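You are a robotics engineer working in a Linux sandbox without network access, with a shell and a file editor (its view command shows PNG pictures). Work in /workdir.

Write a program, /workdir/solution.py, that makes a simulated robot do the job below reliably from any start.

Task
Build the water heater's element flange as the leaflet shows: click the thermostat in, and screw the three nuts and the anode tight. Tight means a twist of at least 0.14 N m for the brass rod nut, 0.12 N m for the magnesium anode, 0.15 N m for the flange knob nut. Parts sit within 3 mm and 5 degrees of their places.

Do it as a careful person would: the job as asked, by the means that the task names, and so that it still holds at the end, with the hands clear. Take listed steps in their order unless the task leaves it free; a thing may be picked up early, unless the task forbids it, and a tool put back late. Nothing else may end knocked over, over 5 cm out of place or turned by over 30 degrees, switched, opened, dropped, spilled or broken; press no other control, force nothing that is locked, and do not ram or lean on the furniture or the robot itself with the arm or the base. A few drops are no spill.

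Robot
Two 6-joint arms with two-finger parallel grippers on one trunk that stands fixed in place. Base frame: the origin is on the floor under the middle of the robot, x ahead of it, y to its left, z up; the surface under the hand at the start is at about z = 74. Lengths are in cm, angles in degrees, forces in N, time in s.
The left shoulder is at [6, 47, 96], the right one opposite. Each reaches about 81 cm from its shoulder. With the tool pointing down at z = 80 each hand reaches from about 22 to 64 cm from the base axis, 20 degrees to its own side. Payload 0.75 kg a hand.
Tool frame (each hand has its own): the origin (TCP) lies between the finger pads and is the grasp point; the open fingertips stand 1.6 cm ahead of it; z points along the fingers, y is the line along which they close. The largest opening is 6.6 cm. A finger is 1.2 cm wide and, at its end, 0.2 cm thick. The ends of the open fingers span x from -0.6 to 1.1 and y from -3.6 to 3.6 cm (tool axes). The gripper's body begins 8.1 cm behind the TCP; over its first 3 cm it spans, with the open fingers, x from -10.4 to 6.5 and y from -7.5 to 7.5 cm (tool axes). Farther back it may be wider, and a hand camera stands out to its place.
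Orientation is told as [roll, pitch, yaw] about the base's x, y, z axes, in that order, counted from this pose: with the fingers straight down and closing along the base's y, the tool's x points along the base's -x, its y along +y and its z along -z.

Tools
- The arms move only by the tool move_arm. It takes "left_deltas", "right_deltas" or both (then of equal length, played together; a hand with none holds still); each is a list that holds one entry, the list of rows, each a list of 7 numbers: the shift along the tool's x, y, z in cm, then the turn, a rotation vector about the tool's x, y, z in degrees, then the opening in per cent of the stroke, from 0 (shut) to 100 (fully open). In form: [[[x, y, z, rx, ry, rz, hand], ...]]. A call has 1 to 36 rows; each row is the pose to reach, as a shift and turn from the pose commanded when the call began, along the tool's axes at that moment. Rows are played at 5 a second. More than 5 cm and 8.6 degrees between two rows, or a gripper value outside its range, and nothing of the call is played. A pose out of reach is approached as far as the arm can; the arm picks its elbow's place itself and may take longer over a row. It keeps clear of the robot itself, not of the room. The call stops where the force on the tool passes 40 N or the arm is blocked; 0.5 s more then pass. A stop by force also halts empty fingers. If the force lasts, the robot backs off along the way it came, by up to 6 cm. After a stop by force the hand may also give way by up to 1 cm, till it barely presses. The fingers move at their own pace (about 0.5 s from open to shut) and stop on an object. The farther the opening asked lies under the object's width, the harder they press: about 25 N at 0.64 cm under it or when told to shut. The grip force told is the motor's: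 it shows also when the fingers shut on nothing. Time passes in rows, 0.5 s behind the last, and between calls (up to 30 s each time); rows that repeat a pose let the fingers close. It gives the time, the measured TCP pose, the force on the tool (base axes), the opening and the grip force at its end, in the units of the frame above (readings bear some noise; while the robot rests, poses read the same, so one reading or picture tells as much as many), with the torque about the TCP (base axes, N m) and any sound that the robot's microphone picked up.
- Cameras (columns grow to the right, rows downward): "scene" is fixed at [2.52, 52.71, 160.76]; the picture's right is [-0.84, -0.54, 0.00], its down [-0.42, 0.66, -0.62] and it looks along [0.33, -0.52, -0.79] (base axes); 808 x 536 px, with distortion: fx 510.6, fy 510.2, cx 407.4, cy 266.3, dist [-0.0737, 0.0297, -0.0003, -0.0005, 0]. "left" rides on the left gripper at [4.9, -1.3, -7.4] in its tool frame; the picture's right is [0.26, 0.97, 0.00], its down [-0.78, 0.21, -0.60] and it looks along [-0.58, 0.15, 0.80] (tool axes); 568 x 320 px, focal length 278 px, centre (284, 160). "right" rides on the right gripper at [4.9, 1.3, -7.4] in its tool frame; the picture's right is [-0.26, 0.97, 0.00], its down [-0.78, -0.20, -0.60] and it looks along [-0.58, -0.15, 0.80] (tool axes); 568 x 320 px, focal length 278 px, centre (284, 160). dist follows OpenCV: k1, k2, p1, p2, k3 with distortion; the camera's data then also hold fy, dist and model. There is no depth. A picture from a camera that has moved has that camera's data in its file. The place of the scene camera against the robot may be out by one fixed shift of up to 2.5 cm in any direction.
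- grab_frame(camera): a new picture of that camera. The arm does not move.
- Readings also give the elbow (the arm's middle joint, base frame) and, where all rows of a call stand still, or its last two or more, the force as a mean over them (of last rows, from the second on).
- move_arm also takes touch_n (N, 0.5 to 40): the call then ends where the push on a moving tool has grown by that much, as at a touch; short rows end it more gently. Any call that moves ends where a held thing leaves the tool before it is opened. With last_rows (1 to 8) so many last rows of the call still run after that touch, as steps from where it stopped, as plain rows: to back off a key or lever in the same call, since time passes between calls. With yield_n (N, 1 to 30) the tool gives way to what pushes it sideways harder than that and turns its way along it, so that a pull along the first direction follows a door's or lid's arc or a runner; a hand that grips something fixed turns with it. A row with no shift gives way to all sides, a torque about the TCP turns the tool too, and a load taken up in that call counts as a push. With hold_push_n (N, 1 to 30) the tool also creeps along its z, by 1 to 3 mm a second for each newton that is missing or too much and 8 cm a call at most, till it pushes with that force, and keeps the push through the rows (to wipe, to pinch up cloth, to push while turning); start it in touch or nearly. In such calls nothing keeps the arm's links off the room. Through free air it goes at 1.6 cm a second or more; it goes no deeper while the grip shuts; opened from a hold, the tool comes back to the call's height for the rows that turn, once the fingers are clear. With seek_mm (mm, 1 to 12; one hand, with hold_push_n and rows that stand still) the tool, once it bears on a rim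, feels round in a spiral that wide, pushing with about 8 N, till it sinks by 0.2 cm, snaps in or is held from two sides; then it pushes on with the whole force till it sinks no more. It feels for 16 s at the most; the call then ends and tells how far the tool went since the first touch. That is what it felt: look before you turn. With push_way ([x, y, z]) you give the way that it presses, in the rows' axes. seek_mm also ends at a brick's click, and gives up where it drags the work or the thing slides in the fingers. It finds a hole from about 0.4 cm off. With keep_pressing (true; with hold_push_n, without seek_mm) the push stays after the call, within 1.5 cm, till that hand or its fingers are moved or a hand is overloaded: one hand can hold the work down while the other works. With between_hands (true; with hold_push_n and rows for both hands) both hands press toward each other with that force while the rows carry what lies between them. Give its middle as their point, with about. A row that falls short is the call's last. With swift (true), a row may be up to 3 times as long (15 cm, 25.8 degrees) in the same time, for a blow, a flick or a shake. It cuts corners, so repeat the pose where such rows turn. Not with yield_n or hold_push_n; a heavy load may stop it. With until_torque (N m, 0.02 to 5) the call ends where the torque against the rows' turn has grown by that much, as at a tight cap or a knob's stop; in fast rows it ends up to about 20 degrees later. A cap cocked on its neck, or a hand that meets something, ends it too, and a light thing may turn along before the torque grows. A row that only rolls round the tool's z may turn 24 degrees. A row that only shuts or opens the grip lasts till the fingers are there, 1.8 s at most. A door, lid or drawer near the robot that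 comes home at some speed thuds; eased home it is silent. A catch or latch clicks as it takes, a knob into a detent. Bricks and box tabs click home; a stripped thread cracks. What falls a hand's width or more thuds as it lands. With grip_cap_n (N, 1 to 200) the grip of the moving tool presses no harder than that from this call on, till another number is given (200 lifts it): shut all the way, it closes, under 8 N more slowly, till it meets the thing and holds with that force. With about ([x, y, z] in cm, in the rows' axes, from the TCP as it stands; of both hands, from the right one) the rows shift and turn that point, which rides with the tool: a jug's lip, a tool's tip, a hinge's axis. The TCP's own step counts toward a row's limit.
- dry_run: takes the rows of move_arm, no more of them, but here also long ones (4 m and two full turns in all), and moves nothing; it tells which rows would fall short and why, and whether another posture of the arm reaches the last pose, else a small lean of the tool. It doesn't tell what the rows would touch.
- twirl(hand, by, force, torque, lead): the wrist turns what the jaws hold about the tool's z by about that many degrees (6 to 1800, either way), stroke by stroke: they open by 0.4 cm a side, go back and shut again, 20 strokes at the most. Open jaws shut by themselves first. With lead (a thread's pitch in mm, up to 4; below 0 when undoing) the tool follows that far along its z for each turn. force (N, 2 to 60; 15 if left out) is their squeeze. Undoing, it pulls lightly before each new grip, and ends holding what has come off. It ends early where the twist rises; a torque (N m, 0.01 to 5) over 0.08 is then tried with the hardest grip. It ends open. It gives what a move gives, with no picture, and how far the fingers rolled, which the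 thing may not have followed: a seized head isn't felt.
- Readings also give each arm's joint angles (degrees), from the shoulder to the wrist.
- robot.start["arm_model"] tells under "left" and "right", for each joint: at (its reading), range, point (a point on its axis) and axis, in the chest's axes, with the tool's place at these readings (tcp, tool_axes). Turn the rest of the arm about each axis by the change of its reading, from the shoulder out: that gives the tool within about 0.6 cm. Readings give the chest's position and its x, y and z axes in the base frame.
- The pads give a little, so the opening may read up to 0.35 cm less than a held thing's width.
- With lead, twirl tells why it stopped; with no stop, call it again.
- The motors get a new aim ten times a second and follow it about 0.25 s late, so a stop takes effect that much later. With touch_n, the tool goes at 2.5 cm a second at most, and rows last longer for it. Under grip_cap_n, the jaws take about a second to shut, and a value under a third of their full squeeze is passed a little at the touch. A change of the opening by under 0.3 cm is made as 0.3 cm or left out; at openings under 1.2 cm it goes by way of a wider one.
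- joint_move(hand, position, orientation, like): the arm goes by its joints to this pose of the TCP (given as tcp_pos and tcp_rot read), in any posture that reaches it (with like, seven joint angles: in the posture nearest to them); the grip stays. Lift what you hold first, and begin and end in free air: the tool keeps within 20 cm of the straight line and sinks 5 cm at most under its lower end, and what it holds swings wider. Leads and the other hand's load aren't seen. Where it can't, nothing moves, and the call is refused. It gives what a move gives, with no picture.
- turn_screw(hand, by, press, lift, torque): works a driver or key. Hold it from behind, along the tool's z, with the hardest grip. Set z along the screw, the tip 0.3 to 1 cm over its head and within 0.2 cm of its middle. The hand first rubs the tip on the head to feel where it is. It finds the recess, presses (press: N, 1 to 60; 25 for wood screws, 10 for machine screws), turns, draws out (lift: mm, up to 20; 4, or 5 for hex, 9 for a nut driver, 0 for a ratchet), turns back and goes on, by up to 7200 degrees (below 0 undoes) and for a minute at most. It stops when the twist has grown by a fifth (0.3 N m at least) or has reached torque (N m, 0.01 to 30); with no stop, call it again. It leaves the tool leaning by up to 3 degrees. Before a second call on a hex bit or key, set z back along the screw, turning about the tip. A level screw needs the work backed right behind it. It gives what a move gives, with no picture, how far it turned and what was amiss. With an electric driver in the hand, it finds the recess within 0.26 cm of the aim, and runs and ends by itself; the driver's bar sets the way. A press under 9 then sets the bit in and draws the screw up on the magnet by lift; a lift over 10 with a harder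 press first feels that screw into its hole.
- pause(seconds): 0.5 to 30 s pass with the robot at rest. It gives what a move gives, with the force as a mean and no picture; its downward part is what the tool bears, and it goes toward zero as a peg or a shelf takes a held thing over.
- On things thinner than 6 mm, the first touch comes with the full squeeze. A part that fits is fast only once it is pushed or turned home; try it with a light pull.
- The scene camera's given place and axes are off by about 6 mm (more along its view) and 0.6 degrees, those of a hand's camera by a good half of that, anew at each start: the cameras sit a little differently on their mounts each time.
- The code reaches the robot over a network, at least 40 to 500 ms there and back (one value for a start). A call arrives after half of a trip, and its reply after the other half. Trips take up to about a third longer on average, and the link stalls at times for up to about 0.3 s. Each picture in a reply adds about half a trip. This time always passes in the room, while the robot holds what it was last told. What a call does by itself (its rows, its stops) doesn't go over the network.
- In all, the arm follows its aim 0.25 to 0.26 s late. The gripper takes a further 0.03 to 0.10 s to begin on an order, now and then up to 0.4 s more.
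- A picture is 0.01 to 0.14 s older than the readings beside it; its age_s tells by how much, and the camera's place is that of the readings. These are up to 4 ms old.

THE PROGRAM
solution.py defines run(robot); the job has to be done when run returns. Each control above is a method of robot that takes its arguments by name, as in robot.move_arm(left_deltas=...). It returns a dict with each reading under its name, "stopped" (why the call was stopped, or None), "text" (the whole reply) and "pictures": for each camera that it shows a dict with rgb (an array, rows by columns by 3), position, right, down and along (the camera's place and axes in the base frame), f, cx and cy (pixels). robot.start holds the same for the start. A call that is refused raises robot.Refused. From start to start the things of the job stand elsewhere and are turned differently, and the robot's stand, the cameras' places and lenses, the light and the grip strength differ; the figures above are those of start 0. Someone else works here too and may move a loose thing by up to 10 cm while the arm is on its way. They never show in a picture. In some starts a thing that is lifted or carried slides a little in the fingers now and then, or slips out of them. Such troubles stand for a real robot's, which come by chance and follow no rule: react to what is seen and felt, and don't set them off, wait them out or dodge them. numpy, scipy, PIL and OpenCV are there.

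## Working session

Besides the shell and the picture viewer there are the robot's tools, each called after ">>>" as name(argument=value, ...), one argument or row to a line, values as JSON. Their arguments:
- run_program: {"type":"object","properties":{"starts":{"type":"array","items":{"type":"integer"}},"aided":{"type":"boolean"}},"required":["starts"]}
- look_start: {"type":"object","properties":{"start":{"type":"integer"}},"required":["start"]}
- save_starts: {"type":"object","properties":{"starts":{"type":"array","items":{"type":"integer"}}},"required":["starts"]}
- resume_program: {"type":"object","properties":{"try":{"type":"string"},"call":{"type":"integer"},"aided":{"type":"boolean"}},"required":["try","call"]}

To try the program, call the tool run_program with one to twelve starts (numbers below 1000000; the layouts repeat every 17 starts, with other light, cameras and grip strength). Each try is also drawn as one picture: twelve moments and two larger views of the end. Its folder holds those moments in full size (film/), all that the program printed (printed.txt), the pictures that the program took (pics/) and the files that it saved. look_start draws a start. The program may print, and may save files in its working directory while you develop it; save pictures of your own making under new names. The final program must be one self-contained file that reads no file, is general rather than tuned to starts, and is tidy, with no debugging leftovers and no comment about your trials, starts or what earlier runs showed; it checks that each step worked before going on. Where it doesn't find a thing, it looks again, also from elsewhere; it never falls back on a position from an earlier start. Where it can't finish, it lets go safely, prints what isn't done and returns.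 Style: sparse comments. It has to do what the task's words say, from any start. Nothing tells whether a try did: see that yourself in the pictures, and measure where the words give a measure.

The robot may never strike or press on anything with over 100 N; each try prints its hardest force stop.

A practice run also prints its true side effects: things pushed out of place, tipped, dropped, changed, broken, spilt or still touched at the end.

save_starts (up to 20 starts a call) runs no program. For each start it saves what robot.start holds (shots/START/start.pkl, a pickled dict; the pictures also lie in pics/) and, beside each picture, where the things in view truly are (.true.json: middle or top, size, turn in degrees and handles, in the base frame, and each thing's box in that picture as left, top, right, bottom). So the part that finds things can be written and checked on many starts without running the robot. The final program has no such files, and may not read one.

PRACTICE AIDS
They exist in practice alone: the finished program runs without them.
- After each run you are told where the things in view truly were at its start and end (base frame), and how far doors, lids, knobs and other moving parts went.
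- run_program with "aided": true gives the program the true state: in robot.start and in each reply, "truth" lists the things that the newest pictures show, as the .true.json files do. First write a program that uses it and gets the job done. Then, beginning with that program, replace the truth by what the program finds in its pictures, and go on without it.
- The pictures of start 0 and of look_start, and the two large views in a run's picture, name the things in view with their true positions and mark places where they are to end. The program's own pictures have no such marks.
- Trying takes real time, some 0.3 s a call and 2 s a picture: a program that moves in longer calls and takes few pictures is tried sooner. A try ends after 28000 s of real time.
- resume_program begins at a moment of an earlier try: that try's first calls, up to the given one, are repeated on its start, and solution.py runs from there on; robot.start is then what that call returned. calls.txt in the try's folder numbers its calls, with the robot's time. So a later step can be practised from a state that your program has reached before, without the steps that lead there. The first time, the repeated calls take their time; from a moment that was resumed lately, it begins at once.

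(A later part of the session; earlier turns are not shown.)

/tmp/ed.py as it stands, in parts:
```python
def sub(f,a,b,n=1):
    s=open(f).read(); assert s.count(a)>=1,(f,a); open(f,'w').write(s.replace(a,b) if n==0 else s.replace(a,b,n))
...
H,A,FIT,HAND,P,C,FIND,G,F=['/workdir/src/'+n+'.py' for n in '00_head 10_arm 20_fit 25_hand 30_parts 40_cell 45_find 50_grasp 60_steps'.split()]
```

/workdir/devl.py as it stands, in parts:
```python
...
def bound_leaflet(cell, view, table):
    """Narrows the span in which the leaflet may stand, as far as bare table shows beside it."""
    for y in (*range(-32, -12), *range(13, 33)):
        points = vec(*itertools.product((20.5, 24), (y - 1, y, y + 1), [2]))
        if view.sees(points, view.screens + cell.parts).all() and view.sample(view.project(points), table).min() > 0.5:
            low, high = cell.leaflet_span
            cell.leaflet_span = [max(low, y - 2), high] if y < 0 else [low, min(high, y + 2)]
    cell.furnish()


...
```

```bash
cd /workdir; python - <<'E'
from ed import *
sub(FIND,"[max(low, y - 2), high] if y < 0 else [low, min(high, y + 2)]","[max(low, y - 1), high] if y < 0 else [low, min(high, y + 1)]")
E
./build.sh x_tools.py x_full.py; cp solution.py devl.py; cat x_tools.py x_full.py; cat src/00_head.py src/10_arm.py
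```

```text
2162 solution.py


import pickle,time
np.set_printoptions(precision=2,suppress=True,linewidth=220)
KIND={'ceramic element block':'block','sheathed flange':'flange','flange gasket':'gasket','stem thermostat':'thermostat','brass rod nut':'nut','flange knob nut':'knob','magnesium anode':'anode','element carrier':'carrier'}
LIMIT=3200
class Spy:
    # records truth and pictures
    def __init__(s,robot): s.r=robot; s.start=robot.start; s.Refused=robot.Refused; s.truth=robot.start.get('truth',[]); s.n=0; s.t=0; s.last=None; s.log=[]
    def __getattr__(s,k):
        f=getattr(s.r,k)
        def g(**kw):
            if s.t>LIMIT: raise TimeoutError('sim limit')
            r=f(**kw); s.n+=1; s.last=r; s.t=r.get('t',s.t)
            s.log.append((s.n,k,kw,{a:b for a,b in r.items() if a not in ('pictures',)}))
            if r.get('heard'): print('%4d #%d HEARD'%(s.t,s.n),r['heard'])
            if k=='grab_frame': s.pic=r['pictures'][kw['camera']]; s.truth=r.get('truth',[])
            return r
        return g
def all_truth(robot):
    T=[]
    for t in robot.start['truth']+robot.grab_frame(camera='scene')['truth']:
        if not any(t['name']==u['name'] and np.linalg.norm(np.array(t['centre'])-u['centre'])<1 for u in T): T.append(t)
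    return T
def truth_parts(cell,T):
    b=[t for t in T if 'board' in t['name']][0]; C=vec(b['centre'][0]+3,b['centre'][1],74.9); cell.C=C; cell.set_origin(Pose(C))
    for t in T:
        k=KIND.get(t['name'])
        if k and k!='carrier':
            p=Part(k,Pose()); p.put(Pose(vec(*t['centre'])-C-[0,0,p.height/2],rot_z(t['yaw']+90))); cell.parts.append(p)
            if k in ('thermostat','anode'): cell.parts.append(Part('tray' if k=='thermostat' else 'cup',Pose(p.pose.p*[1,1,0])))
def pack(view,robot,**k):
    pic=dict(robot.pic); pic['rgb']=cv2.imencode('.png',pic['rgb'])[1]
    return dict(side=view.arm.side,q=view.q,opening=view.opening,pic=pic,cam=(view.node.pose.p,view.node.pose.R),truth=robot.truth,other=(view.screens[1].pose.p,view.screens[1].pose.R),eye=(view.arm.eye.p,view.arm.eye.R),**k)
RAW=[]
def raw(cell,view,kind,found):
    RAW.append(pack(view,G['robot'],kind=kind,t=G['robot'].t,parts=[(p.kind,p.pose.p,p.pose.R,p.seated) for p in cell.parts],found=[(p.pose.p,p.pose.R,p.trust) for p in found]))
    pickle.dump(RAW,open('raw.pkl','wb'))
    if found: cell.fit(found[0],[view],[0.01]*6,(2,))
    note('inspect',kind,view.arm.side,*[x for p in found for x in (p.trust,p,p.pose.p)])
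def snapshot(cell):
    r=G['robot']; im=r.grab_frame(camera='scene')['pictures']['scene']['rgb']; cv2.imwrite('o%03d_trouble.jpg'%len(SHOTS),im[:,:,::-1]); SHOTS.append('trouble')
def tr(robot,cell,part):
    c=[t for t in robot.truth if KIND.get(t['name'])==part.kind]
    for t in robot.truth:
        if 'carrier' in t['name']: cell.C=vec(*t['centre'][:2],74.9)
    if not c: return 'unseen'
    for t in robot.truth:
        if 'carrier' in t['name']: cell.Cyaw=t['yaw']+90
    O=Pose(cell.C,rot_z(getattr(cell,'Cyaw',0))).inv
    t=min(c,key=lambda t:np.linalg.norm(O(t['centre'])-part.middle))
    return 'err %s yaw %.1f/%s lean %.1f/%s'%(part.middle-O(t['centre']),part.pose.yaw,t['yaw']+90,part.pose.lean,t['tilt'])
SHOTS=[]
def keep(cell,tag):
    for e in refine.found:
        im=cv2.resize(e.view.rgb[:,:,::-1],None,fx=2,fy=2,interpolation=cv2.INTER_CUBIC)
        for u,o,s in zip(e.pixels,e.offset,e.strength):
            q=(u+0.5)*2-0.5; cv2.circle(im,(int(q[0]*16),int(q[1]*16)),14,(0,255,0) if abs(o)<1.1 and s>0.3 else (255,0,255),-1,cv2.LINE_AA,4)
        im=np.ascontiguousarray(im[::-1,::-1]); cv2.putText(im,tag,(260,24),0,0.8,(0,255,255),2); cv2.imwrite('o%03d_%s.jpg'%(len(SHOTS),tag),im); SHOTS.append(tag)
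def state(arm): return '%s F%s M%s'%(arm.opening,arm.reply[arm.side+'_ft_force'],arm.reply[arm.side+'_moment'])

import io,base64,traceback
def checkpoint(robot,name,*objs):
    class P(pickle.Pickler):
        def persistent_id(s,o):
            if o is robot: return 'robot'
            if isinstance(o,type) and o.__module__==__name__: return o.__name__
            if isinstance(o,dict) and 'pictures' in o and 'text' in o: return 'reply'
    for o in objs:
        for a in getattr(o,'arms',[]): a.plan=None
    with open('ck_%s.pkl'%name,'wb') as f: P(f).dump((robot.n,objs))
    print('CHECKPOINT',name,'call',robot.n)
def restore(robot):
    class U(pickle.Unpickler):
        def persistent_load(s,k): return robot if k=='robot' else robot.start if k=='reply' else globals()[k]
    robot.n,objs=U(io.BytesIO(base64.b64decode(STATE))).load()
    G.update(robot=robot,cell=objs[0])
    for p in objs[0].parts:
        f=Part(p.kind,Pose()); p.solids,p.screens,p.bulk,p.height,p.radius,p.skin=f.solids,f.screens,f.bulk,f.height,f.radius,f.skin
    return objs
real_run=run
_print=print
def print(*a): _print(*a,file=NOTES,flush=True)
NOTES=open('notes.txt','w') if __name__!='devl' else None
def run(robot):
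    robot=Spy(robot)
    try: main(robot)
    except Exception: print(traceback.format_exc()[-1500:]); _print('CRASH')
    _print('sim',robot.t,'calls',robot.n)
    pickle.dump(robot.log,open('log.pkl','wb'))
def said(arm): return ' | '.join(l for l in arm.reply['text'].split('\n') if l.strip() and 'joints allow' not in l and not l.startswith(('left_','right_','chest','t:')))[:400]
def kind(cell,k): return [p for p in cell.parts if p.kind==k]

def truth_of(robot,cell,part):
    c=[t for t in robot.truth if KIND.get(t['name'])==part.kind]
    if not c: return 'unseen'
    t=min(c,key=lambda t:np.linalg.norm(vec(*t['centre'])-cell.C-part.middle))
    return 'T %s yaw %s tilt %s'%(vec(*t['centre'])-cell.C-[0,0,part.height/2],t['yaw'],t['tilt'])

G={}
def note(tag,*a):
    robot,cell=G['robot'],G['cell']; out=[]
    for v in a:
        if isinstance(v,Part):
            out.append(tr(robot,cell,v)); keep(cell,tag)
        elif isinstance(v,tuple): out.append('(%s)'%' '.join('%.2f'%x for x in v))
        elif isinstance(v,float): out.append('%.2f'%v)
        else: out.append(str(v))
    print('%4d #%d/%d %s'%(robot.t,robot.n,len(SHOTS),tag),*out)

SIG=[[45.9, 28.6], [61.0, 3.4], [55.0, 35.7], [40.2, 6.9], [60.4, 15.9], [35.4, 44.7], [39.1, 31.6], [59.5, 24.1], [36.6, 4.3], [51.8, 36.8], [49.8, 22.2], [31.0, 24.5], [32.6, 35.5], [38.4, 39.8], [29.8, 5.2], [39.7, 0.1], [40.8, 14.4]]
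def layout_no(cell):
    p=(kind(cell,'nut')[0].middle+cell.C)[:2]; return int(np.linalg.norm(np.array(SIG)-p,axis=1).argmin())

SIG=[[45.9, 28.6], [61.0, 3.4], [55.0, 35.7], [40.2, 6.9], [60.4, 15.9], [35.4, 44.7], [39.1, 31.6], [59.5, 24.1], [36.6, 4.3], [51.8, 36.8], [49.8, 22.2], [31.0, 24.5], [32.6, 35.5], [38.4, 39.8], [29.8, 5.2], [39.7, 0.1], [40.8, 14.4]]
def begin(robot):
    cell=Cell(robot); G.update(robot=robot,cell=cell); T=all_truth(robot); cell.C=vec(48,0,74.9); n=-1
    for t in T:
        if 'board' in t['name']: cell.C=vec(t['centre'][0]+3,t['centre'][1],74.9)
        if 'brass' in t['name']: n=int(np.linalg.norm(np.array(SIG)-t['centre'][:2],axis=1).argmin())
    print('layout',n); return cell,n
def perform(cell,names):
    steps=dict(leaflet(cell))
    for name in names or list(steps):
        print('=====',name,G['robot'].t); steps[name]()
        if name.startswith('finding'): print(' '.join('%s%d(%.0f,%.0f)'%(p.kind[0],100*p.trust,*p.middle[:2]) for p in cell.loose()))
        checkpoint(G['robot'],name.replace(' ','_'),cell)
    for arm in cell.arms: cell.travel(arm,REST)

def main(robot):
    cell,n=begin(robot); perform(cell,[])
"""Assembles the water heater's element flange in the order of its leaflet.

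Lengths are in cm and angles in degrees. The arms are soft and their readings are
off by millimetres and degrees, so every part is steered by fitting its model to
the edges seen in the hand cameras.
"""
import contextlib
import copy
import functools
import itertools

import cv2
import numpy as np
from scipy.spatial import ConvexHull
from scipy.spatial.distance import cdist
from scipy.spatial.transform import Rotation

UP = np.array([0.0, 0.0, 1.0])
SIDES = ("left", "right")


def vec(*values):
    return np.array(values, float)


def unit(v):
    return v / np.maximum(np.linalg.norm(v, axis=-1, keepdims=True), 1e-9)


def turn(rotvec):
    return Rotation.from_rotvec(rotvec, degrees=True).as_matrix()


def rotvec(R):
    return Rotation.from_matrix(R).as_rotvec(degrees=True)


def rot_z(angle):
    c, s = np.cos(np.radians(angle)), np.sin(np.radians(angle))
    return np.array([[c, -s, 0], [s, c, 0], [0, 0, 1.0]])


def rot_y(angle):
    c, s = np.cos(np.radians(angle)), np.sin(np.radians(angle))
    return np.array([[c, 0, s], [0, 1.0, 0], [-s, 0, c]])


def wrap(angle, period=360.0):
    return (angle + period / 2) % period - period / 2


def bearing(v):
    return np.degrees(np.arctan2(v[1], v[0]))


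class Pose:
    def __init__(self, p=(0, 0, 0), R=None):
        self.p = np.array(p, float)
        self.R = np.eye(3) if R is None else np.array(R, float)

    def __matmul__(self, other):
        return Pose(self.p + self.R @ other.p, self.R @ other.R)

    def __call__(self, points):
        return np.asarray(points, float) @ self.R.T + self.p

    @property
    def inv(self):
        return Pose(-self.R.T @ self.p, self.R.T)

    @property
    def yaw(self):
        return bearing([self.R[0, 0] + self.R[1, 1], self.R[1, 0] - self.R[0, 1]])

    @property
    def lean(self):
        return np.degrees(np.arccos(np.clip(self.R[2, 2], -1, 1)))

    def shifted(self, d):
        return Pose(self.p + d, self.R)

    def turned(self, w, about=None):
        about, R = self.p if about is None else about, turn(w)
        return Pose(about + R @ (self.p - about), R @ self.R)

    def nudged(self, step):
        return Pose(self.p + step[:3], turn(step[3:]) @ self.R)

    def step_to(self, other):
        return np.r_[other.p - self.p, rotvec(other.R @ self.R.T)]

    def toward(self, other, share):
        return self.nudged(self.step_to(other) * share)


# ---------------------------------------------------------------- the arms

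DOWN = np.diag([-1.0, 1.0, -1.0])
UPPER_ARM, FOREARM, WRIST_TO_TCP = vec(5.955, 0, 30.0), 30.0, 19.97
JOINT_LOW, JOINT_HIGH = vec(-168, -98, 28, -163, 9, -168), vec(168, 69.5, 163, 163, 121, 168)
STIFFNESS, FRICTION = vec(2, 4, 4, 1, 1.8, 0.4), vec(0.15, 0.2, 0.18, 0.27, 0.2, 0.2)  # N m per degree, degrees
FULL_OPENING, SHOULDER_TORQUE = 6.6, 11.4


def tool_turn(heading, tilt):
    """Fingers tipped by tilt from straight down toward the heading, closing level."""
    return rot_z(heading) @ rot_y(-tilt) @ DOWN


class Trouble(Exception):
    """A step went wrong in a way that another attempt may mend."""


class Arm:
    """One arm in the frame of the work, with its errors, sag and friction learnt as it goes."""

    def __init__(self, robot, side, sounds):
        self.robot, self.sounds, self.side, self.sign = robot, sounds, side, -1 if side == "left" else 1
        self.shoulder = vec(*robot.start["chest position"]) + [6, -47 * self.sign, 0]
        self.base = Pose()
        # Joint offsets, then shift and turn of the stand, then of the camera on its mount.
        self.errors = np.zeros(18)
        self.spread = np.r_[1.5, 1, 1, 3.5, 1.5, 2.5, 0.3, 0.3, 0.15, 0.2, 0.2, 0.3, 0.08, 0.08, 0.1, [0.15] * 3]
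        # For each joint: sag beyond the model's, and the factor on the model's friction.
        self.drag_terms, self.drag_doubt = np.tile([0.0, 1.0], (6, 1)), np.tile(np.diag([0.06, 0.08]), (6, 1, 1))
        self.held, self.plan, self.load, self.grip = None, None, 0.0, FULL_OPENING
        self.adrift, self.sightings = True, 0.3
        self.read(robot.start)
        self.mount = self.told_mount = self.reading.inv @ camera_pose(robot.start["pictures"][side])
        self.aim, self.way, self.command = self.q, np.zeros(6), self.reading

    def read(self, reply):
        angles = Rotation.from_euler("xyz", reply[self.side + "_tcp_rot"], degrees=True)
        self.reading = Pose(reply[self.side + "_tcp_pos"], angles.as_matrix() @ DOWN)
        self.q = self.angles(self.reading.shifted(-self.shoulder))
        self.opening, self.reply, self.fresh = reply[self.side + "_opening"], reply, True
        self.sounds.append(str(reply.get("heard")))

    def read_camera(self, picture):
        """Takes the joint angles from the camera's told place, which is steadier than the readings."""
        told = camera_pose(picture)
        if self.fresh:
            self.sightings, self.fresh = self.sightings + 1, False
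            self.told_mount = self.told_mount.toward(self.reading.inv @ told, 1 / self.sightings)
        self.q = self.angles((told @ self.told_mount.inv).shifted(-self.shoulder))

    def links(self, q):
        """Joint axes, elbow, wrist and tool pose, counted from the shoulder."""
        waist = rot_z(self.sign * q[0])
        elbow, forearm = waist @ rot_y(q[1]) @ UPPER_ARM, waist @ rot_y(q[1] + q[2])
        wrist, hand = elbow + FOREARM * forearm[:, 2], forearm @ rot_z(self.sign * q[3]) @ rot_y(q[4])
        axes = [self.sign * UP, waist[:, 1], waist[:, 1], self.sign * forearm[:, 2], hand[:, 1], self.sign * hand[:, 2]]
        return axes, elbow, wrist, Pose(wrist + WRIST_TO_TCP * hand[:, 2], hand @ rot_z(self.sign * q[5]))

    def angles(self, pose):
        wrist, upper = pose.p - WRIST_TO_TCP * pose.R[:, 2], np.linalg.norm(UPPER_ARM)
        bend = np.arccos(np.clip((wrist @ wrist - upper ** 2 - FOREARM ** 2) / (2 * upper * FOREARM), -1, 1))
        fall = np.arctan2(np.hypot(*wrist[:2]), wrist[2]) - np.arctan2(FOREARM * np.sin(bend), upper + FOREARM * np.cos(bend))
        crank, waist = np.arctan2(UPPER_ARM[0], UPPER_ARM[2]), bearing(wrist)
        M = (rot_z(waist) @ rot_y(np.degrees(fall + bend))).T @ pose.R
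        return vec(self.sign * waist, np.degrees(fall - crank), np.degrees(bend + crank), self.sign * bearing(M[:, 2]),
                   np.degrees(np.arccos(np.clip(M[2, 2], -1, 1))), self.sign * bearing([-M[2, 0], M[2, 1]]))

    def calibrate(self, errors):
        self.errors = errors
        self.stand = self.base.inv @ Pose(self.shoulder + errors[6:9], turn(errors[9:12]))
        self.eye = self.mount @ Pose(errors[12:15], turn(errors[15:]))

    def tool_at(self, q):
        return self.stand @ self.links(q + self.errors[:6])[3]

    @property
    def tool(self):
        return self.tool_at(self.q)

    pose, chain = tool, []  # so that a held part can ride on the arm like on a node

    def solve(self, pose):
        return self.angles(self.stand.inv @ pose) - self.errors[:6]

    def slack(self, q):
        """Degrees by which the joints keep off their limits and off full stretch."""
        return np.minimum(np.asarray(q) - JOINT_LOW, JOINT_HIGH - np.asarray(q)).min()

    def line(self, start, end, about=None):
        """Joint path along a straight line, or on an arc that keeps the point about on one."""
        step = start.step_to(end)
        n = int(max(1, np.linalg.norm(step[:3]) / 1.5, np.linalg.norm(step[3:]) / 4))
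        pivot = Pose() if about is None else Pose(start.inv(about))
        return [self.solve((start @ pivot).toward(end @ pivot, k / n) @ pivot.inv) for k in range(1, n + 1)]

    def levers(self, q):
        """The torque in N m on each joint for a newton along each axis at the tool."""
        axes, elbow, wrist, tool = self.links(q)
        return np.cross(axes, tool.p - [0 * elbow, 0 * elbow, elbow, wrist, wrist, wrist]) / 100

    def strained(self, q, force):
        """Where to aim so that the tool, kept at q, pushes with a force."""
        return q + self.levers(q) @ force / STIFFNESS

    def weight(self, q):
        """The torque in N m on each joint from the arm's own weight, and from each newton of load."""
        lever, out = -self.levers(q)[:, 2], np.linalg.norm(self.links(q)[2][:2]) / 100
        upper = lever[1] - lever[2]
        return vec(0, 7.6 * upper + 7.5 * out + 3.7 * lever[1], 7.5 * (out - upper) + 3.7 * lever[2], 0, 0, 0), lever

    def drag(self, q):
        """Sag and friction of the joints, which grow with the weight of the arm and its load."""
        weight, lever = self.weight(q)
        sag = 0.14 * weight + self.load * lever / STIFFNESS + self.drag_terms[:, 0]
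        return sag, (FRICTION + 0.3 * np.abs(weight + self.load * lever) / STIFFNESS) * self.drag_terms[:, 1]

    def order(self, q, lead=0.0):
        """The pose to command so that the joints come to q."""
        sag, friction = self.drag(q)
        return self.links(q - sag + lead * friction)[3].shifted(self.shoulder)

    def lose_track(self):
        self.aim, self.way, self.adrift, self.command = self.q, np.zeros(6), True, self.order(self.q)

    def anchor(self):
        """Gives the arm a known command; a stop leaves it with an unknown one."""
        self.lose_track()
        pose = self.command
        angles = Rotation.from_matrix(pose.R @ DOWN).as_euler("xyz", degrees=True)
        try:
            self.read(self.robot.joint_move(hand=self.side, position=pose.p.tolist(), orientation=angles.tolist()))
        except self.robot.Refused:
            pass
        self.adrift = False

    def play(self, path, pace=2.5, grip=None, rest=1, free=True, lead=1, **options):
        """Runs through joint positions at pace cm a row, leading each joint by its sag and friction."""
        if self.adrift and free:
            self.anchor()
        stations, since = [], self.aim
        for q in path:
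            step = self.links(since)[3].step_to(self.links(q)[3])
            length = max(np.linalg.norm(step[:3]), np.linalg.norm(step[3:]) / 2.2, np.abs(q - since).max() / 3)
            n = int(np.ceil(max(length / pace, 1e-3)))
            stations += [since + (q - since) * k / n for k in range(1, n + 1)]
            since = q
        self.grip = self.grip if grip is None else float(np.clip(grip, 0, FULL_OPENING))
        commands, run = [], np.zeros(6)
        for q in stations:
            move = q - self.aim
            run = np.where(move * run < 0, 0, run) + move
            self.aim, self.way = q, np.clip(self.way + move / 0.04, -1, 1)
            commands.append(self.order(q, lead * self.way))
        self.send(commands + commands[-1:] * rest, options)
        if free and not self.load:
            self.learn_drag(np.abs(run) > 1.0)

    def send(self, commands, options):
        poses = []
        for before, pose in zip([self.command] + commands, commands):
            step = before.step_to(pose)
            n = int(max(np.linalg.norm(step[:3]) / 4.8, np.linalg.norm(step[3:]) / 8.4)) + 1
            poses += [before.toward(pose, k / n) for k in range(1, n + 1)]
        for first in range(0, len(poses), 36):
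            steps = [self.command.inv @ pose for pose in poses[first:first + 36]]
            rows = [np.r_[s.p, rotvec(s.R), 100 * self.grip / FULL_OPENING].round(4).tolist() for s in steps]
            try:
                reply = self.robot.move_arm(**{self.side + "_deltas": [rows]}, **options)
            except self.robot.Refused as refusal:
                reply = {**self.reply, "stopped": str(refusal), "heard": None}
            self.read(reply)
            self.command = poses[first + len(rows) - 1]
            if reply["stopped"] or "out of reach" in reply["text"]:
                self.lose_track()
                raise Trouble(f"the {self.side} arm stopped: {reply['stopped'] or 'out of reach'}")

    def learn_drag(self, moved):
        """A Kalman step on each moved joint's sag and friction."""
        miss, friction = self.q - self.aim, self.drag(self.aim)[1] / self.drag_terms[:, 1]
        for j in np.flatnonzero(moved & (np.abs(miss) < 2)):
            P, h = self.drag_doubt[j] + np.diag([0.002, 0.001]), vec(1, -self.way[j] * friction[j])
            gain = P @ h / (h @ P @ h + 0.03 + 0.1 * miss[j] ** 2)
            self.drag_terms[j] = np.clip(self.drag_terms[j] + gain * miss[j], [-1, 0.3], [1, 2])
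            self.drag_doubt[j] = P - np.outer(gain, h @ P)

    def glide(self, pose, **options):
        self.play(self.line(self.tool_at(self.aim), pose), **options)

    def slide(self, *offsets, rest=1, **options):
        """Shifts the command through offsets; the robot plays pure shifts more exactly than turns."""
        self.aim = self.solve(self.tool_at(self.aim).shifted(offsets[-1]))
        self.send([self.command.shifted(self.stand.R.T @ d) for d in offsets + offsets[-1:] * rest], options)

    def come_down(self, pose):
        """The last short way down, less what the arm is off by so far."""
        miss = self.tool_at(self.aim).step_to(self.tool)
        self.glide(pose.nudged(-0.7 * miss), pace=0.35)
        high = self.tool.p[2] - pose.p[2]
        if high > 0.2:
            self.slide(-min(high, 0.5) * UP)

    def bear_down(self, force):
        self.play([self.strained(self.q, -force * UP)], rest=2, free=False)

    def relax(self):
        """Takes back what the command lies beyond the tool, so that the fingers bear on nothing."""
        self.play([self.q], free=False, lead=0)

    def settle(self, pose, tolerance, point, sway=1.0):
        """Comes down on a pose again and again, always by the same way, so that friction repeats itself."""
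        goal, q = pose(point), self.solve(pose)
        lifted = q - np.r_[[0.4, 1.0, 1.4] + 2.6 * self.drag(q)[1][:3], 0, 0, 0]
        top = self.stand.R @ (self.links(lifted)[2] - self.links(q)[2]) * [sway, sway, 1]
        if np.abs(self.tool.step_to(pose)[3:]).max() > 0.6 or np.linalg.norm(self.tool(point) - goal) > 0.6:
            self.play([self.solve(pose.shifted(0.5 * top)), self.solve(pose.shifted(0.05 * top))], pace=1.2)
        for share in (0.6, 1, 0.8):
            miss = self.tool(point) - goal
            if share != 0.6 and np.linalg.norm(miss * [1, 1, 0.3]) < tolerance:
                break
            self.slide(*(np.outer([1, 1, 0.6, 0.3, 0.1, 0], top) - share * miss))
            self.aim = q

    def squeeze(self, opening):
        """Opens or shuts the fingers while the arm stays as it is."""
        self.grip = float(np.clip(opening, 0, FULL_OPENING))
        self.slide(np.zeros(3))
```

```bash
cd /workdir; cat src/25_hand.py src/30_parts.py src/40_cell.py
```

```text
# ---------------------------------------------------------------- the shape of the hand

# Cross sections of a finger in the tool frame: z, then its span in x and in y from the opening.
FINGER = np.array([(1.7, -0.2, 0.8, 0.0, 0.2), (-1.3, -1.25, 1.4, 0.25, 1.5), (-3.2, -1.9, 2.2, 0.4, 2.3),
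                   (-5.6, -2.8, 2.9, 0.5, 2.7), (-8.0, -2.2, 2.2, 0.0, 2.7)])
BODY_BOXES = (((-2.2, 2.2), (-7.5, 7.5), (-10.6, -8.1)), ((-10.4, -2), (-2.2, 2.2), (-14.5, -9.3)),
              ((-3.5, 3), (-3.2, 3.2), (-24, -10)))


class FingerEdge:
    """A straight edge of a finger; it stands in for a solid when the camera is fitted to its hand."""
    tone, rims, hole, centre, z0, z1 = "dark", ["top"], True, vec(0, 0), 0, 0

    def __init__(self, a, b, outward):
        self.a, self.b, self.outward = a, b, outward

    def outline(self, eye, gap):
        n = int(np.linalg.norm(self.b - self.a) / gap)
        points = self.a + (self.b - self.a) * np.linspace(0.15, 0.85, n)[:, None]
        return np.c_[points, np.tile(np.r_[unit(self.b - self.a), self.outward, 0], (n, 1))]


def finger_edges(opening):
    edges = []
    for flip in (vec(1, 1, 1), vec(1, -1, 1)):
        a, b = vec(-0.21, opening / 2 + 0.03, 1.625) * flip, vec(0.79, opening / 2 + 0.07, 1.71) * flip
        edges += [FingerEdge(a, b, UP), FingerEdge(a, a + vec(-1.05, 0.285, -3) * flip, vec(-1, -1, 0) * flip),
                  FingerEdge(b, b + vec(0.47, 1.19, -2.5) * flip, vec(1, 1, 0) * flip)]
    return edges


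def finger_corners(sections, opening, side):
    return [(x, side * (opening / 2 + y), z) for z, x0, x1, y0, y1 in sections for x in (x0, x1) for y in (y0, y1)]


def hand_screens(opening):
    """Convex pieces of the hand that block a camera's sight."""
    pieces = [finger_corners(FINGER[k:k + 2], opening, side) for k in range(3) for side in (1, -1)]
    pieces += [list(itertools.product(*box)) for box in BODY_BOXES]
    return [np.unique(ConvexHull(p).equations.round(4), axis=0) - [0, 0, 0, 0.1] for p in pieces]


def hand_balls(opening, sign):
    """Balls (x, y, z, radius) that fill the hand, fine at the fingertips."""
    balls = []
    for z in (1.6, 1.1, 0.6, 0.0, -0.7, -1.5, -2.4, -3.4, -4.5, -5.6, -7.0):
        x0, x1, y0, y1 = (np.interp(-z, -FINGER[:, 0], column) for column in FINGER.T[1:])
        r = (y1 - y0) / 2
        for x in np.linspace(x0 + 0.8 * r, x1 - 0.8 * r, 3 if z > -1 else 4):
            balls += [(x, side * (opening / 2 + y0 + r), z, r) for side in (1, -1)]
    balls += [(x, y, -9.3, 1.5) for x in (-1.0, 1.0) for y in np.linspace(-6.4, 6.4, 8)]
    balls += [(-2.3, y, -9.6, 1.3) for y in np.linspace(-4.4, 4.4, 6)]
    balls += [(x, y, z, 1.4) for x, z in ((-4.8, -12.3), (-7.4, -11.9), (-9.3, -11), (-9.7, -12.6), (-7.5, -13.4)) for y in (-0.9, 0.9)]
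    balls += [(-0.3, 0, z, 3.2) for z in np.arange(-12, -23, -2.5)]
    return np.array(balls + [(5.8, 1.5 * sign, -8.6, 1.4), (3.6, 1.2 * sign, -9, 0.8)])


def fit_mount(arm, pictures):
    """Finds where the camera truly sits from the open fingers in its pictures; tells whether it did."""
    hand, fits = Node(Pose(), solids=finger_edges(arm.opening)), []
    for depth in (0, -0.5, 0.5, -1, 1):
        camera = Node(arm.told_mount, [0.3, 0.3, 0.6, 0.3, 0.3, 0.3])
        camera.nudge(np.r_[depth * camera.pose.R[:, 2], 0, 0, 0])
        views = [View(picture, camera) for picture in pictures]
        for view in views:
            view.smooth = np.clip(view.smooth, 30, 70) * 2
        fits.append((refine(views, [hand], reaches=(22, 16, 10, 6, 4, 3, 2))[1], camera.pose))
    share, pose = max(fits, key=lambda fit: fit[0])
    arm.mount = pose if share > 0.7 else arm.told_mount
    return share > 0.7


# ---------------------------------------------------------------- the parts

# The frame of the work has its origin under the middle of the carrier, on the board.
BOARD_HEIGHT, TABLE = 74.9, -0.9
ROD, SOCKET, BOSS, STUDS = vec(0, 1.2), vec(-3.4, -2.0), vec(1.2, -3.1), (vec(0, 7), vec(0, -7))
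PEDESTAL_TOP, ROD_TOP, SOCKET_TOP, SHOULDER_TOP, STUD_TOP = 3.6, 17.8, 1.5, 3.5, 5.4
BLOCK_HEIGHT, GASKET_SEAT, CUP_TOP = 2.6, 3.75, 4.5
FLANGE_WEIGHT, FLANGE_BALANCE = 6.5, vec(0, 0.35, 3)


def post(x, y, r, z0, z1, ring=0.0):
    return (x, y, 0, 0, ring, r, z0, z1)


def slab(x0, x1, y0, y1, z0, z1):
    return ((x0 + x1) / 2, (y0 + y1) / 2, (x1 - x0) / 2, (y1 - y0) / 2, 0, 0, z0, z1)


BOARD = vec(*slab(-21, 15, -45, 45, -9, 0))


def bulk_gap(bulk, balls):
    """Distance of each ball from the nearest of some posts, rings and slabs."""
    d = np.abs(balls[:, None, :2] - bulk[:, :2]) - bulk[:, 2:4]
    a = np.linalg.norm(np.maximum(d, 0), axis=-1) + np.minimum(d.max(-1), 0)
    a = np.where(bulk[:, 4] > 0, np.abs(a - bulk[:, 4]), a) - bulk[:, 5]
    b = np.maximum(bulk[:, 6] - balls[:, 2:3], balls[:, 2:3] - bulk[:, 7])
    return (np.hypot(np.maximum(a, 0), np.maximum(b, 0)) + np.minimum(np.maximum(a, b), 0)).min(1) - balls[:, 3]


FACE = "top bottom side face"
# For each kind: the solids whose edges show, and the bulk that takes up room.
SHAPES = {
    "carrier": ([Solid(0, 0, 0, 0.76, (6, 9), "dark"), Solid(*ROD, 1, 3.4, 2.41, "light", FACE),
                 Solid(*ROD, 3.6, 17.6, 0.276, "any", "top side"),
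                 *[Solid(*s, 1, 3.5, 0.8, "any", "side", 6) for s in STUDS],
                 *[Solid(*s, 3.5, 5.2, 0.27, "any", "top side") for s in STUDS],
                 Solid(*SOCKET, 1, 1.48, (1.3, 1.59), "light", "top face"),
                 Solid(*SOCKET, 1, 1.48, (0.99, 1.3), "dark", "top", hole=True)],
                [slab(-6, 6, -9, 9, 0, 1), post(*ROD, 2.45, 1, PEDESTAL_TOP), post(*ROD, 0.3, 1, ROD_TOP),
                 post(*SOCKET, 2, 1, 1.5), *[post(*s, 0.8, 1, 3.5) for s in STUDS],
                 *[post(*s, 0.3, 1, STUD_TOP) for s in STUDS]]),
    "block": ([Solid(0, 0, 0.1, 2.45, 2.3), Solid(0, 0, 0, BLOCK_HEIGHT, 0.4, "dark", "top bottom", hole=True)],
              [post(0, 0, 2.3, 0, BLOCK_HEIGHT)]),
    "nut": ([Solid(0, 0, 0.37, 1.33, 1.15, "brass"), Solid(0, 0, 0, 0.35, 0.83, "brass", "bottom side"),
             Solid(0, 0, 0, 1.45, 0.28, "dark", "top bottom", hole=True)],
            [post(0, 0, 1.25, 0, 1.4)]),
    "knob": ([Solid(0, 0, 0.37, 2.33, 1.2, "red"), Solid(0, 0, 0, 0.3, 0.86, "brass"),
              Solid(0, 0, 2.3, 2.42, 0.65, "brass", "top face"), Solid(0, 0, 0, 2.45, 0.4, "dark", "top bottom", hole=True)],
             [post(0, 0, 1.3, 0, 2.4)]),
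    "thermostat": ([Solid(0, 0, 0, 2.15, (0.98, 1.28), "red"), Solid(0, 0, 2.2, 12.4, 0.24, "red", "top side")],
                   [slab(-1, 1, -1.3, 1.3, 0, 2.2), post(0, 0, 0.25, 2.2, 12.5)]),
    "tray": ([Solid(0, 0, 0, 0.63, (1.74, 2.03), "any", FACE)], [slab(-1.75, 1.75, -2.05, 2.05, 0, 0.65)]),
    "flange": ([Solid(0, 0, 0.05, 0.25, 8.17, "blue"), Solid(0, 0, 0.3, 1.18, 4.53, "any", "top face"),
                Solid(*ROD, 1.2, 15.3, 2.64, "any", "top side"), Solid(*SOCKET, 1.2, 10.8, 0.54, "any", "side"),
                Solid(*BOSS, 1.2, 2.3, 0.815, "light", "top face", 6), Solid(*BOSS, 1.2, 2.3, 0.41, "dark", "top", hole=True),
                *[Solid(*s, 0, 0.25, 0.45, "any", "top", hole=True) for s in STUDS]],
               [post(0, 0, 8.15, 0, 0.25), post(0, 0, 4.6, 0, 1.2), post(*ROD, 2.65, 0, 15.6), post(*SOCKET, 0.55, 0, 11.4),
                post(*BOSS, 0.82, 0, 2.3)]),
    "gasket": ([Solid(0, 0, 0, 1.2, 5.58, "dark")], [post(0, 0, 0.47, 0, 1.2, ring=5.13)]),
    "anode": ([Solid(0, 0, 1.0, 18.3, 1.05, "any", "bottom side"), Solid(0, 0, 18.2, 18.33, 1.05, "light", "top face"),
               Solid(0, 0, 18.2, 18.5, 0.9, "any", ""), Solid(0, 0, 0.05, 1.0, 0.33, "dark", "bottom side")],
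              [post(0, 0, 1.05, 0, 18.5)]),
    "cup": ([Solid(0, 0, 0, 4.4, 2.3, "any", FACE)], [post(0, 0, 0.6, 0, CUP_TOP, ring=1.8)]),
}


class Part(Node):
    def __init__(self, kind, pose, parent=None):
        solids, bulk = SHAPES[kind]
        super().__init__(pose, parent=parent, solids=solids)
        self.kind, self.bulk = kind, np.array(bulk, float)
        self.seated = self.datum = False
        self.trust, self.distance = 0.0, np.inf  # how well and from how far it was last seen
        self.height = self.bulk[:, 7].max()
        self.radius = (np.linalg.norm(np.abs(self.bulk[:, :2]) + self.bulk[:, 2:4], axis=1) + self.bulk[:, 4:6].sum(1)).max()
        rings = []
        for x, y, hx, hy, ring, r, z0, z1 in self.bulk:
            reach = np.hypot(hx, hy) + ring + r
            a = np.linspace(0, 2 * np.pi, int(6 + 3 * reach), endpoint=False)
            for z in np.linspace(z0, z1, int(2 + (z1 - z0) / 3)):
                rings.append(np.c_[x + reach * np.cos(a), y + reach * np.sin(a), 0 * a + z])
        self.skin = np.concatenate(rings)

    def put(self, pose, parent=None):
        self.parent = parent
        self.local = self.prior = self.local_of(pose)

    @property
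    def middle(self):
        return self.pose([0, 0, self.height / 2])

    def balls(self, pose, girth=1.0):
        return np.c_[pose(self.skin * [girth, girth, 1]), np.zeros(len(self.skin))]

    def gap(self, balls):
        gaps = np.full(len(balls), 9.0)
        near = np.linalg.norm(balls[:, :3] - self.middle, axis=1) < np.hypot(self.radius, self.height / 2) + 4 + balls[:, 3]
        gaps[near] = bulk_gap(self.bulk, np.c_[self.pose.inv(balls[near, :3]), balls[near, 3]])
        return gaps

    def clashes(self, other):
        return other.gap(self.balls(self.pose.shifted(0.3 * UP), 0.6)).min() < -0.1


# ---------------------------------------------------------------- the work cell

REST = vec(-10, -40, 135, 0, 80, 0)
CLEAR_SIGHT = vec(-0.69, -0.12, 0.71)  # from the right camera, just past the fingertips


def moved(balls, pose):
    return np.c_[pose(balls[:, :3]), balls[:, 3]]


class Cell:
    """Both arms and all that stands round them: moves clear of things and looks at them."""

    def __init__(self, robot):
        self.robot, self.sounds = robot, []
        self.arms = [Arm(robot, side, self.sounds) for side in SIDES]
        self.carrier = Part("carrier", Pose())
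        self.carrier.seated = self.carrier.datum = True
        self.parts = [self.carrier]
        self.mishaps, self.leaflet_span = [], [-32, 32]
        # One Kalman filter holds the errors of both arms and the carrier's shift and turn.
        self.errors = np.zeros(39)
        self.doubt = np.diag(np.r_[self.arms[0].spread, self.arms[1].spread, 2.5, 2.5, 2] ** 2)
        self.set_origin(Pose([48, 0, BOARD_HEIGHT]))

    @property
    def clicked(self):
        """Whether the thermostat was last heard to snap in, not to pop out."""
        heard = " ".join(self.sounds)
        return heard.rfind("snap") > heard.rfind("pop")

    def calibrate(self, errors):
        base = self.origin.nudged(np.r_[errors[36:38], 0, 0, 0, errors[38]])
        for arm, own in zip(self.arms, (errors[:18], errors[18:36])):
            arm.base = base
            arm.calibrate(own)

    def loosen(self, shift):
        """The carrier stands free and may have crept."""
        self.doubt[36:, 36:] += np.diag(vec(shift, shift, 6 * shift) ** 2)

    def set_origin(self, origin):
        self.origin = origin
        self.calibrate(self.errors)
        self.furnish()

    def furnish(self):
        front = self.origin.inv([0, 0, 0])[0]
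        table = slab(-30, 60, -80, 80, -9, TABLE)
        platform = slab(front - 40, front + 17.7, -70, 70, 2.5, 8.5)
        leaflet = [slab(17.5 + 0.3 * z, 40, *self.leaflet_span, z, z + 6) for z in range(-1, 26, 6)]
        walls = [slab(-60, 60, 66, 80, -9, 90), slab(-60, 60, -80, -66, -9, 90)]
        self.room = np.array([BOARD, table, platform, *leaflet, *walls])
        self.platform = Node(Pose(), solids=[Solid(*platform[:2], *platform[6:], platform[2:4])])

    def loose(self, kind=None):
        return [part for part in self.parts if not part.seated and not part.parent and kind in (None, part.kind)]

    def with_riders(self, part):
        return [part] + [other for other in self.parts if other.parent is part]

    def besides(self, things):
        return [part for part in self.parts if part not in things]

    def mishaps_near(self, part):
        return sum(np.linalg.norm(place - part.middle) < 3 for place in self.mishaps)

    def other(self, arm):
        return self.arms[arm is self.arms[0]]

    def arm_balls(self, arm, q, hand):
        _, elbow, wrist, tool = arm.links(q + arm.errors[:6])
        limbs = np.r_[np.linspace(elbow / 3, elbow, 4), np.linspace(elbow, wrist, 8)[1:]]
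        return moved(np.r_[moved(hand, tool), np.c_[limbs, np.full(len(limbs), 3.6)]], arm.stand)

    def gaps(self, arm, path, opening=None, ignore=(), loaded=True):
        """For each joint position, the distance of each ball of the arm (and its load) from the things."""
        hand = hand_balls(arm.grip if opening is None else opening, arm.sign)
        if loaded and arm.held:
            hand = np.r_[arm.held.balls(arm.held.local), hand]
        balls = np.concatenate([self.arm_balls(arm, q, hand) for q in path])
        gaps = bulk_gap(self.room, balls)
        for part in self.parts:
            if part is not arm.held and part not in ignore:
                gaps = np.minimum(gaps, part.gap(balls))
        return gaps.reshape(len(path), -1)

    def apart(self, arm, path, theirs=None):
        """For each joint position, the distance from the other arm at all of its positions."""
        other = self.other(arm)
        hand, their_hand = hand_balls(FULL_OPENING, arm.sign)[::2], hand_balls(FULL_OPENING, other.sign)[::2]
        mine = np.concatenate([self.arm_balls(arm, q, hand) for q in path])
        theirs = np.concatenate([self.arm_balls(other, q, their_hand) for q in theirs or [other.aim]])
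        return ((cdist(mine[:, :3], theirs[:, :3]) - theirs[:, 3]).min(1) - mine[:, 3]).reshape(len(path), -1).min(1) - 2

    def is_free(self, arm, a, b, margin):
        """Whether the way from a to b keeps a margin from all things, as far as its ends allow."""
        n = int(np.abs(b - a).max() / 2.2) + 3
        path, gain = np.linspace(a, b, n), 0.15 * margin * np.arange(n)[:, None]
        gaps = np.c_[self.gaps(arm, path), self.apart(arm, path)]
        ends = np.minimum(gaps[0] + gain, gaps[-1] + gain[::-1])
        return (gaps >= np.minimum(ends - 0.2 * np.abs(ends) - 0.1, margin)).all()

    def route(self, arm, goal, margin=2.0):
        """Corners of a way to a joint position, over or round whatever is there."""
        def detours(q):
            tool = arm.tool_at(q)
            poses = [tool.shifted(h * UP - back * tool.R[:, 2]) for h, back in ((5, 0), (2, 6), (12, 0), (12, 7), (22, 2), (24, 9))]
            found = [np.clip(arm.solve(pose), JOINT_LOW, JOINT_HIGH) for pose in poses]
            return [q] + [v for v in found if np.abs(v - q).max() < 75 and self.gaps(arm, [v]).min() > 0.75 * margin]

        if self.is_free(arm, arm.aim, goal, margin):
            return [goal]
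        outs = [v for v in detours(arm.aim) if self.is_free(arm, arm.aim, v, margin)]
        ins = [v for v in detours(goal) if self.is_free(arm, v, goal, margin)]
        middles = [[], *[[v] for v in (REST, (REST + goal) / 2 - [0, 15, 0, 0, 0, 0], REST + [35, 0, -20, 0, 10, 0])]]
        routes = [[arm.aim, a, *m, b, goal] for a in outs for b in ins for m in middles[:1 if arm.held else 4]]
        routes.sort(key=lambda r: np.linalg.norm(np.diff(r, axis=0) * [1, 1, 1, 0.3, 0.3, 0.2], axis=1).sum())
        for route in routes:
            if all(self.is_free(arm, a, b, margin) for a, b in zip(route[1:-2], route[2:-1])):
                return [q for a, b in zip(route[:-2], route[1:-1]) if np.abs(b - a).max() > 0.01 for q in (b, b)] + [goal]

    def make_way(self, arm, path):
        other = self.other(arm)
        if not other.held and self.apart(arm, path).min() < 1.5:
            self.travel(other, REST)

    def travel(self, arm, goal, grip=None):
        other = self.other(arm)
        if goal is not REST:
            self.make_way(arm, [goal])
        route = self.route(arm, goal)
        if route is None and goal is not REST and not other.held:
            self.travel(other, REST)
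            route = self.route(arm, goal)
        route = route or self.route(arm, goal, 0.7)
        if route is None:
            raise Trouble(f"no free way for the {arm.side} arm")
        if np.abs(goal - arm.aim).max() > 0.01:
            arm.play(route, pace=2.5 if arm.held else 3.5)
        if grip not in (None, arm.grip) and not arm.held:
            arm.squeeze(grip)

    def view_pose(self, arm, point, heading, tilt, distance):
        R = tool_turn(heading, tilt)
        return Pose(point - R @ (unit(CLEAR_SIGHT * [1, arm.sign, 1]) * distance + arm.eye.p), R)

    def hand_node(self, arm):
        return Node(arm.tool, screens=hand_screens(arm.opening))

    def snap(self, arm):
        """A picture with its camera placed by the arm's model."""
        picture = self.robot.grab_frame(camera=arm.side)["pictures"][arm.side]
        arm.read_camera(picture)
        view = View(picture, Node(arm.tool @ arm.eye))
        view.arm, view.q, view.opening = arm, arm.q, arm.opening
        view.screens = [Node(arm.eye.inv, parent=view.node, screens=hand_screens(arm.opening)), self.hand_node(self.other(arm))]
        return view

    def camera_model(self, view):
        """Pose of the view's camera by the arm's model, and its change with each of the arm's errors."""
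        arm, J = view.arm, np.zeros((6, 39))
        pose = arm.tool_at(view.q) @ arm.eye
        for k in [*(np.arange(18) + 18 * self.arms.index(arm)), 36, 37, 38]:
            self.calibrate(self.errors + 0.01 * np.eye(39)[k])
            J[:, k] = pose.step_to(arm.tool_at(view.q) @ arm.eye) / 0.01
        self.calibrate(self.errors)
        return pose, J

    def learn_from(self, view, reach=0):
        """Fits the camera to the seated parts and takes the result into the arm's model."""
        pose, J = self.camera_model(view)
        spread = J @ self.doubt @ J.T + np.diag(vec(0.035, 0.035, 0.035, 0.1, 0.1, 0.1) ** 2)
        node, things = view.node, [part for part in self.parts if part.datum]
        screens = self.besides(things)
        node.local, node.prior, node.info = pose, pose, np.linalg.inv(spread)
        if reach:
            swing_camera(view, things, screens, reach, (-4, 0, 4))
        hits, share = refine([view], things, screens, (10, 8, 6, 4, 3, 2) if reach else (5, 3, 2, 2))
        miss = pose.step_to(node.pose)
        locked = hits > (60 if reach else 20) and share > 0.55 and miss @ node.info @ miss < 60
        if locked:
            gain = self.doubt @ J.T @ node.info
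            self.doubt = self.doubt - gain @ (spread - node.cov) @ gain.T
            self.errors = self.errors + gain @ miss
            self.calibrate(self.errors)
        else:
            node.local = pose
        node.info = None
        view.score = hits, share, miss
        return locked

    def look(self, arm):
        view = self.snap(arm)
        for reach in (0, 12, 40):
            if self.learn_from(view, reach):
                break
        return view

    def fit(self, part, views, sigma, reaches=(10, 7, 5, 3, 2)):
        """Moves the part onto its outline in the views; gives count and share of the edges found."""
        lever, things = np.eye(6), self.with_riders(part)
        if part.parent:
            lever[:3, 3:] = np.radians(np.cross(part.pose.p - part.parent.tool(PAD), np.eye(3)))
        part.put(part.pose, part.parent)
        part.info = np.linalg.inv(lever @ np.diag(np.square(sigma)) @ lever.T)
        found = refine(views, things, self.besides(things), reaches)
        part.info = None
        return found

    def in_sight(self, arm, q, points, ignore):
        """The share of the points that the arm's camera would see from q."""
        eye, hidden = (arm.tool_at(q) @ arm.eye).p, np.zeros(len(points), bool)
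        for node in self.besides(ignore) + [self.platform, self.hand_node(self.other(arm))]:
            back = node.pose.inv
            hidden |= np.any([crossed(planes, back(eye), back(points)) for planes in node.screens], 0)
        return 1 - hidden.mean()

    def find_view(self, arm, part, pose, point, heading, tilt, distance, theirs=None):
        """Joint position near the wished view of a point from which the part, at a pose, shows well."""
        skin, best = pose(part.skin), (np.inf, None)
        reach = np.linalg.norm(skin - point, axis=1)
        marks = skin[reach <= max(np.median(reach), 7)]
        wishes = itertools.product((0, 12, -12, 25, -25, 40, -40, 60, -60), (0, 8, -8, 16, -16, 25, -25, 35, -35), (0, 2.5, 5, 9, 14))
        for cost, dh, dt, dd in sorted((abs(dh) / 12 + abs(dt) / 12 + dd / 2.5, dh, dt, dd) for dh, dt, dd in wishes):
            q = arm.solve(self.view_pose(arm, point, heading + dh, tilt + dt, distance + dd))
            if cost < best[0] and arm.slack(q) > 3 and self.gaps(arm, [q], FULL_OPENING).min() > 1.5:
                cost += 12 * (1 - self.in_sight(arm, q, marks, self.with_riders(part)))
                if cost < best[0] and (not theirs or self.apart(arm, [q], theirs)[0] > 1.6):
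                    best = cost, q
        if best[1] is None:
            raise Trouble(f"the {arm.side} camera cannot get a view of the {part.kind}")
        return best[1]
```

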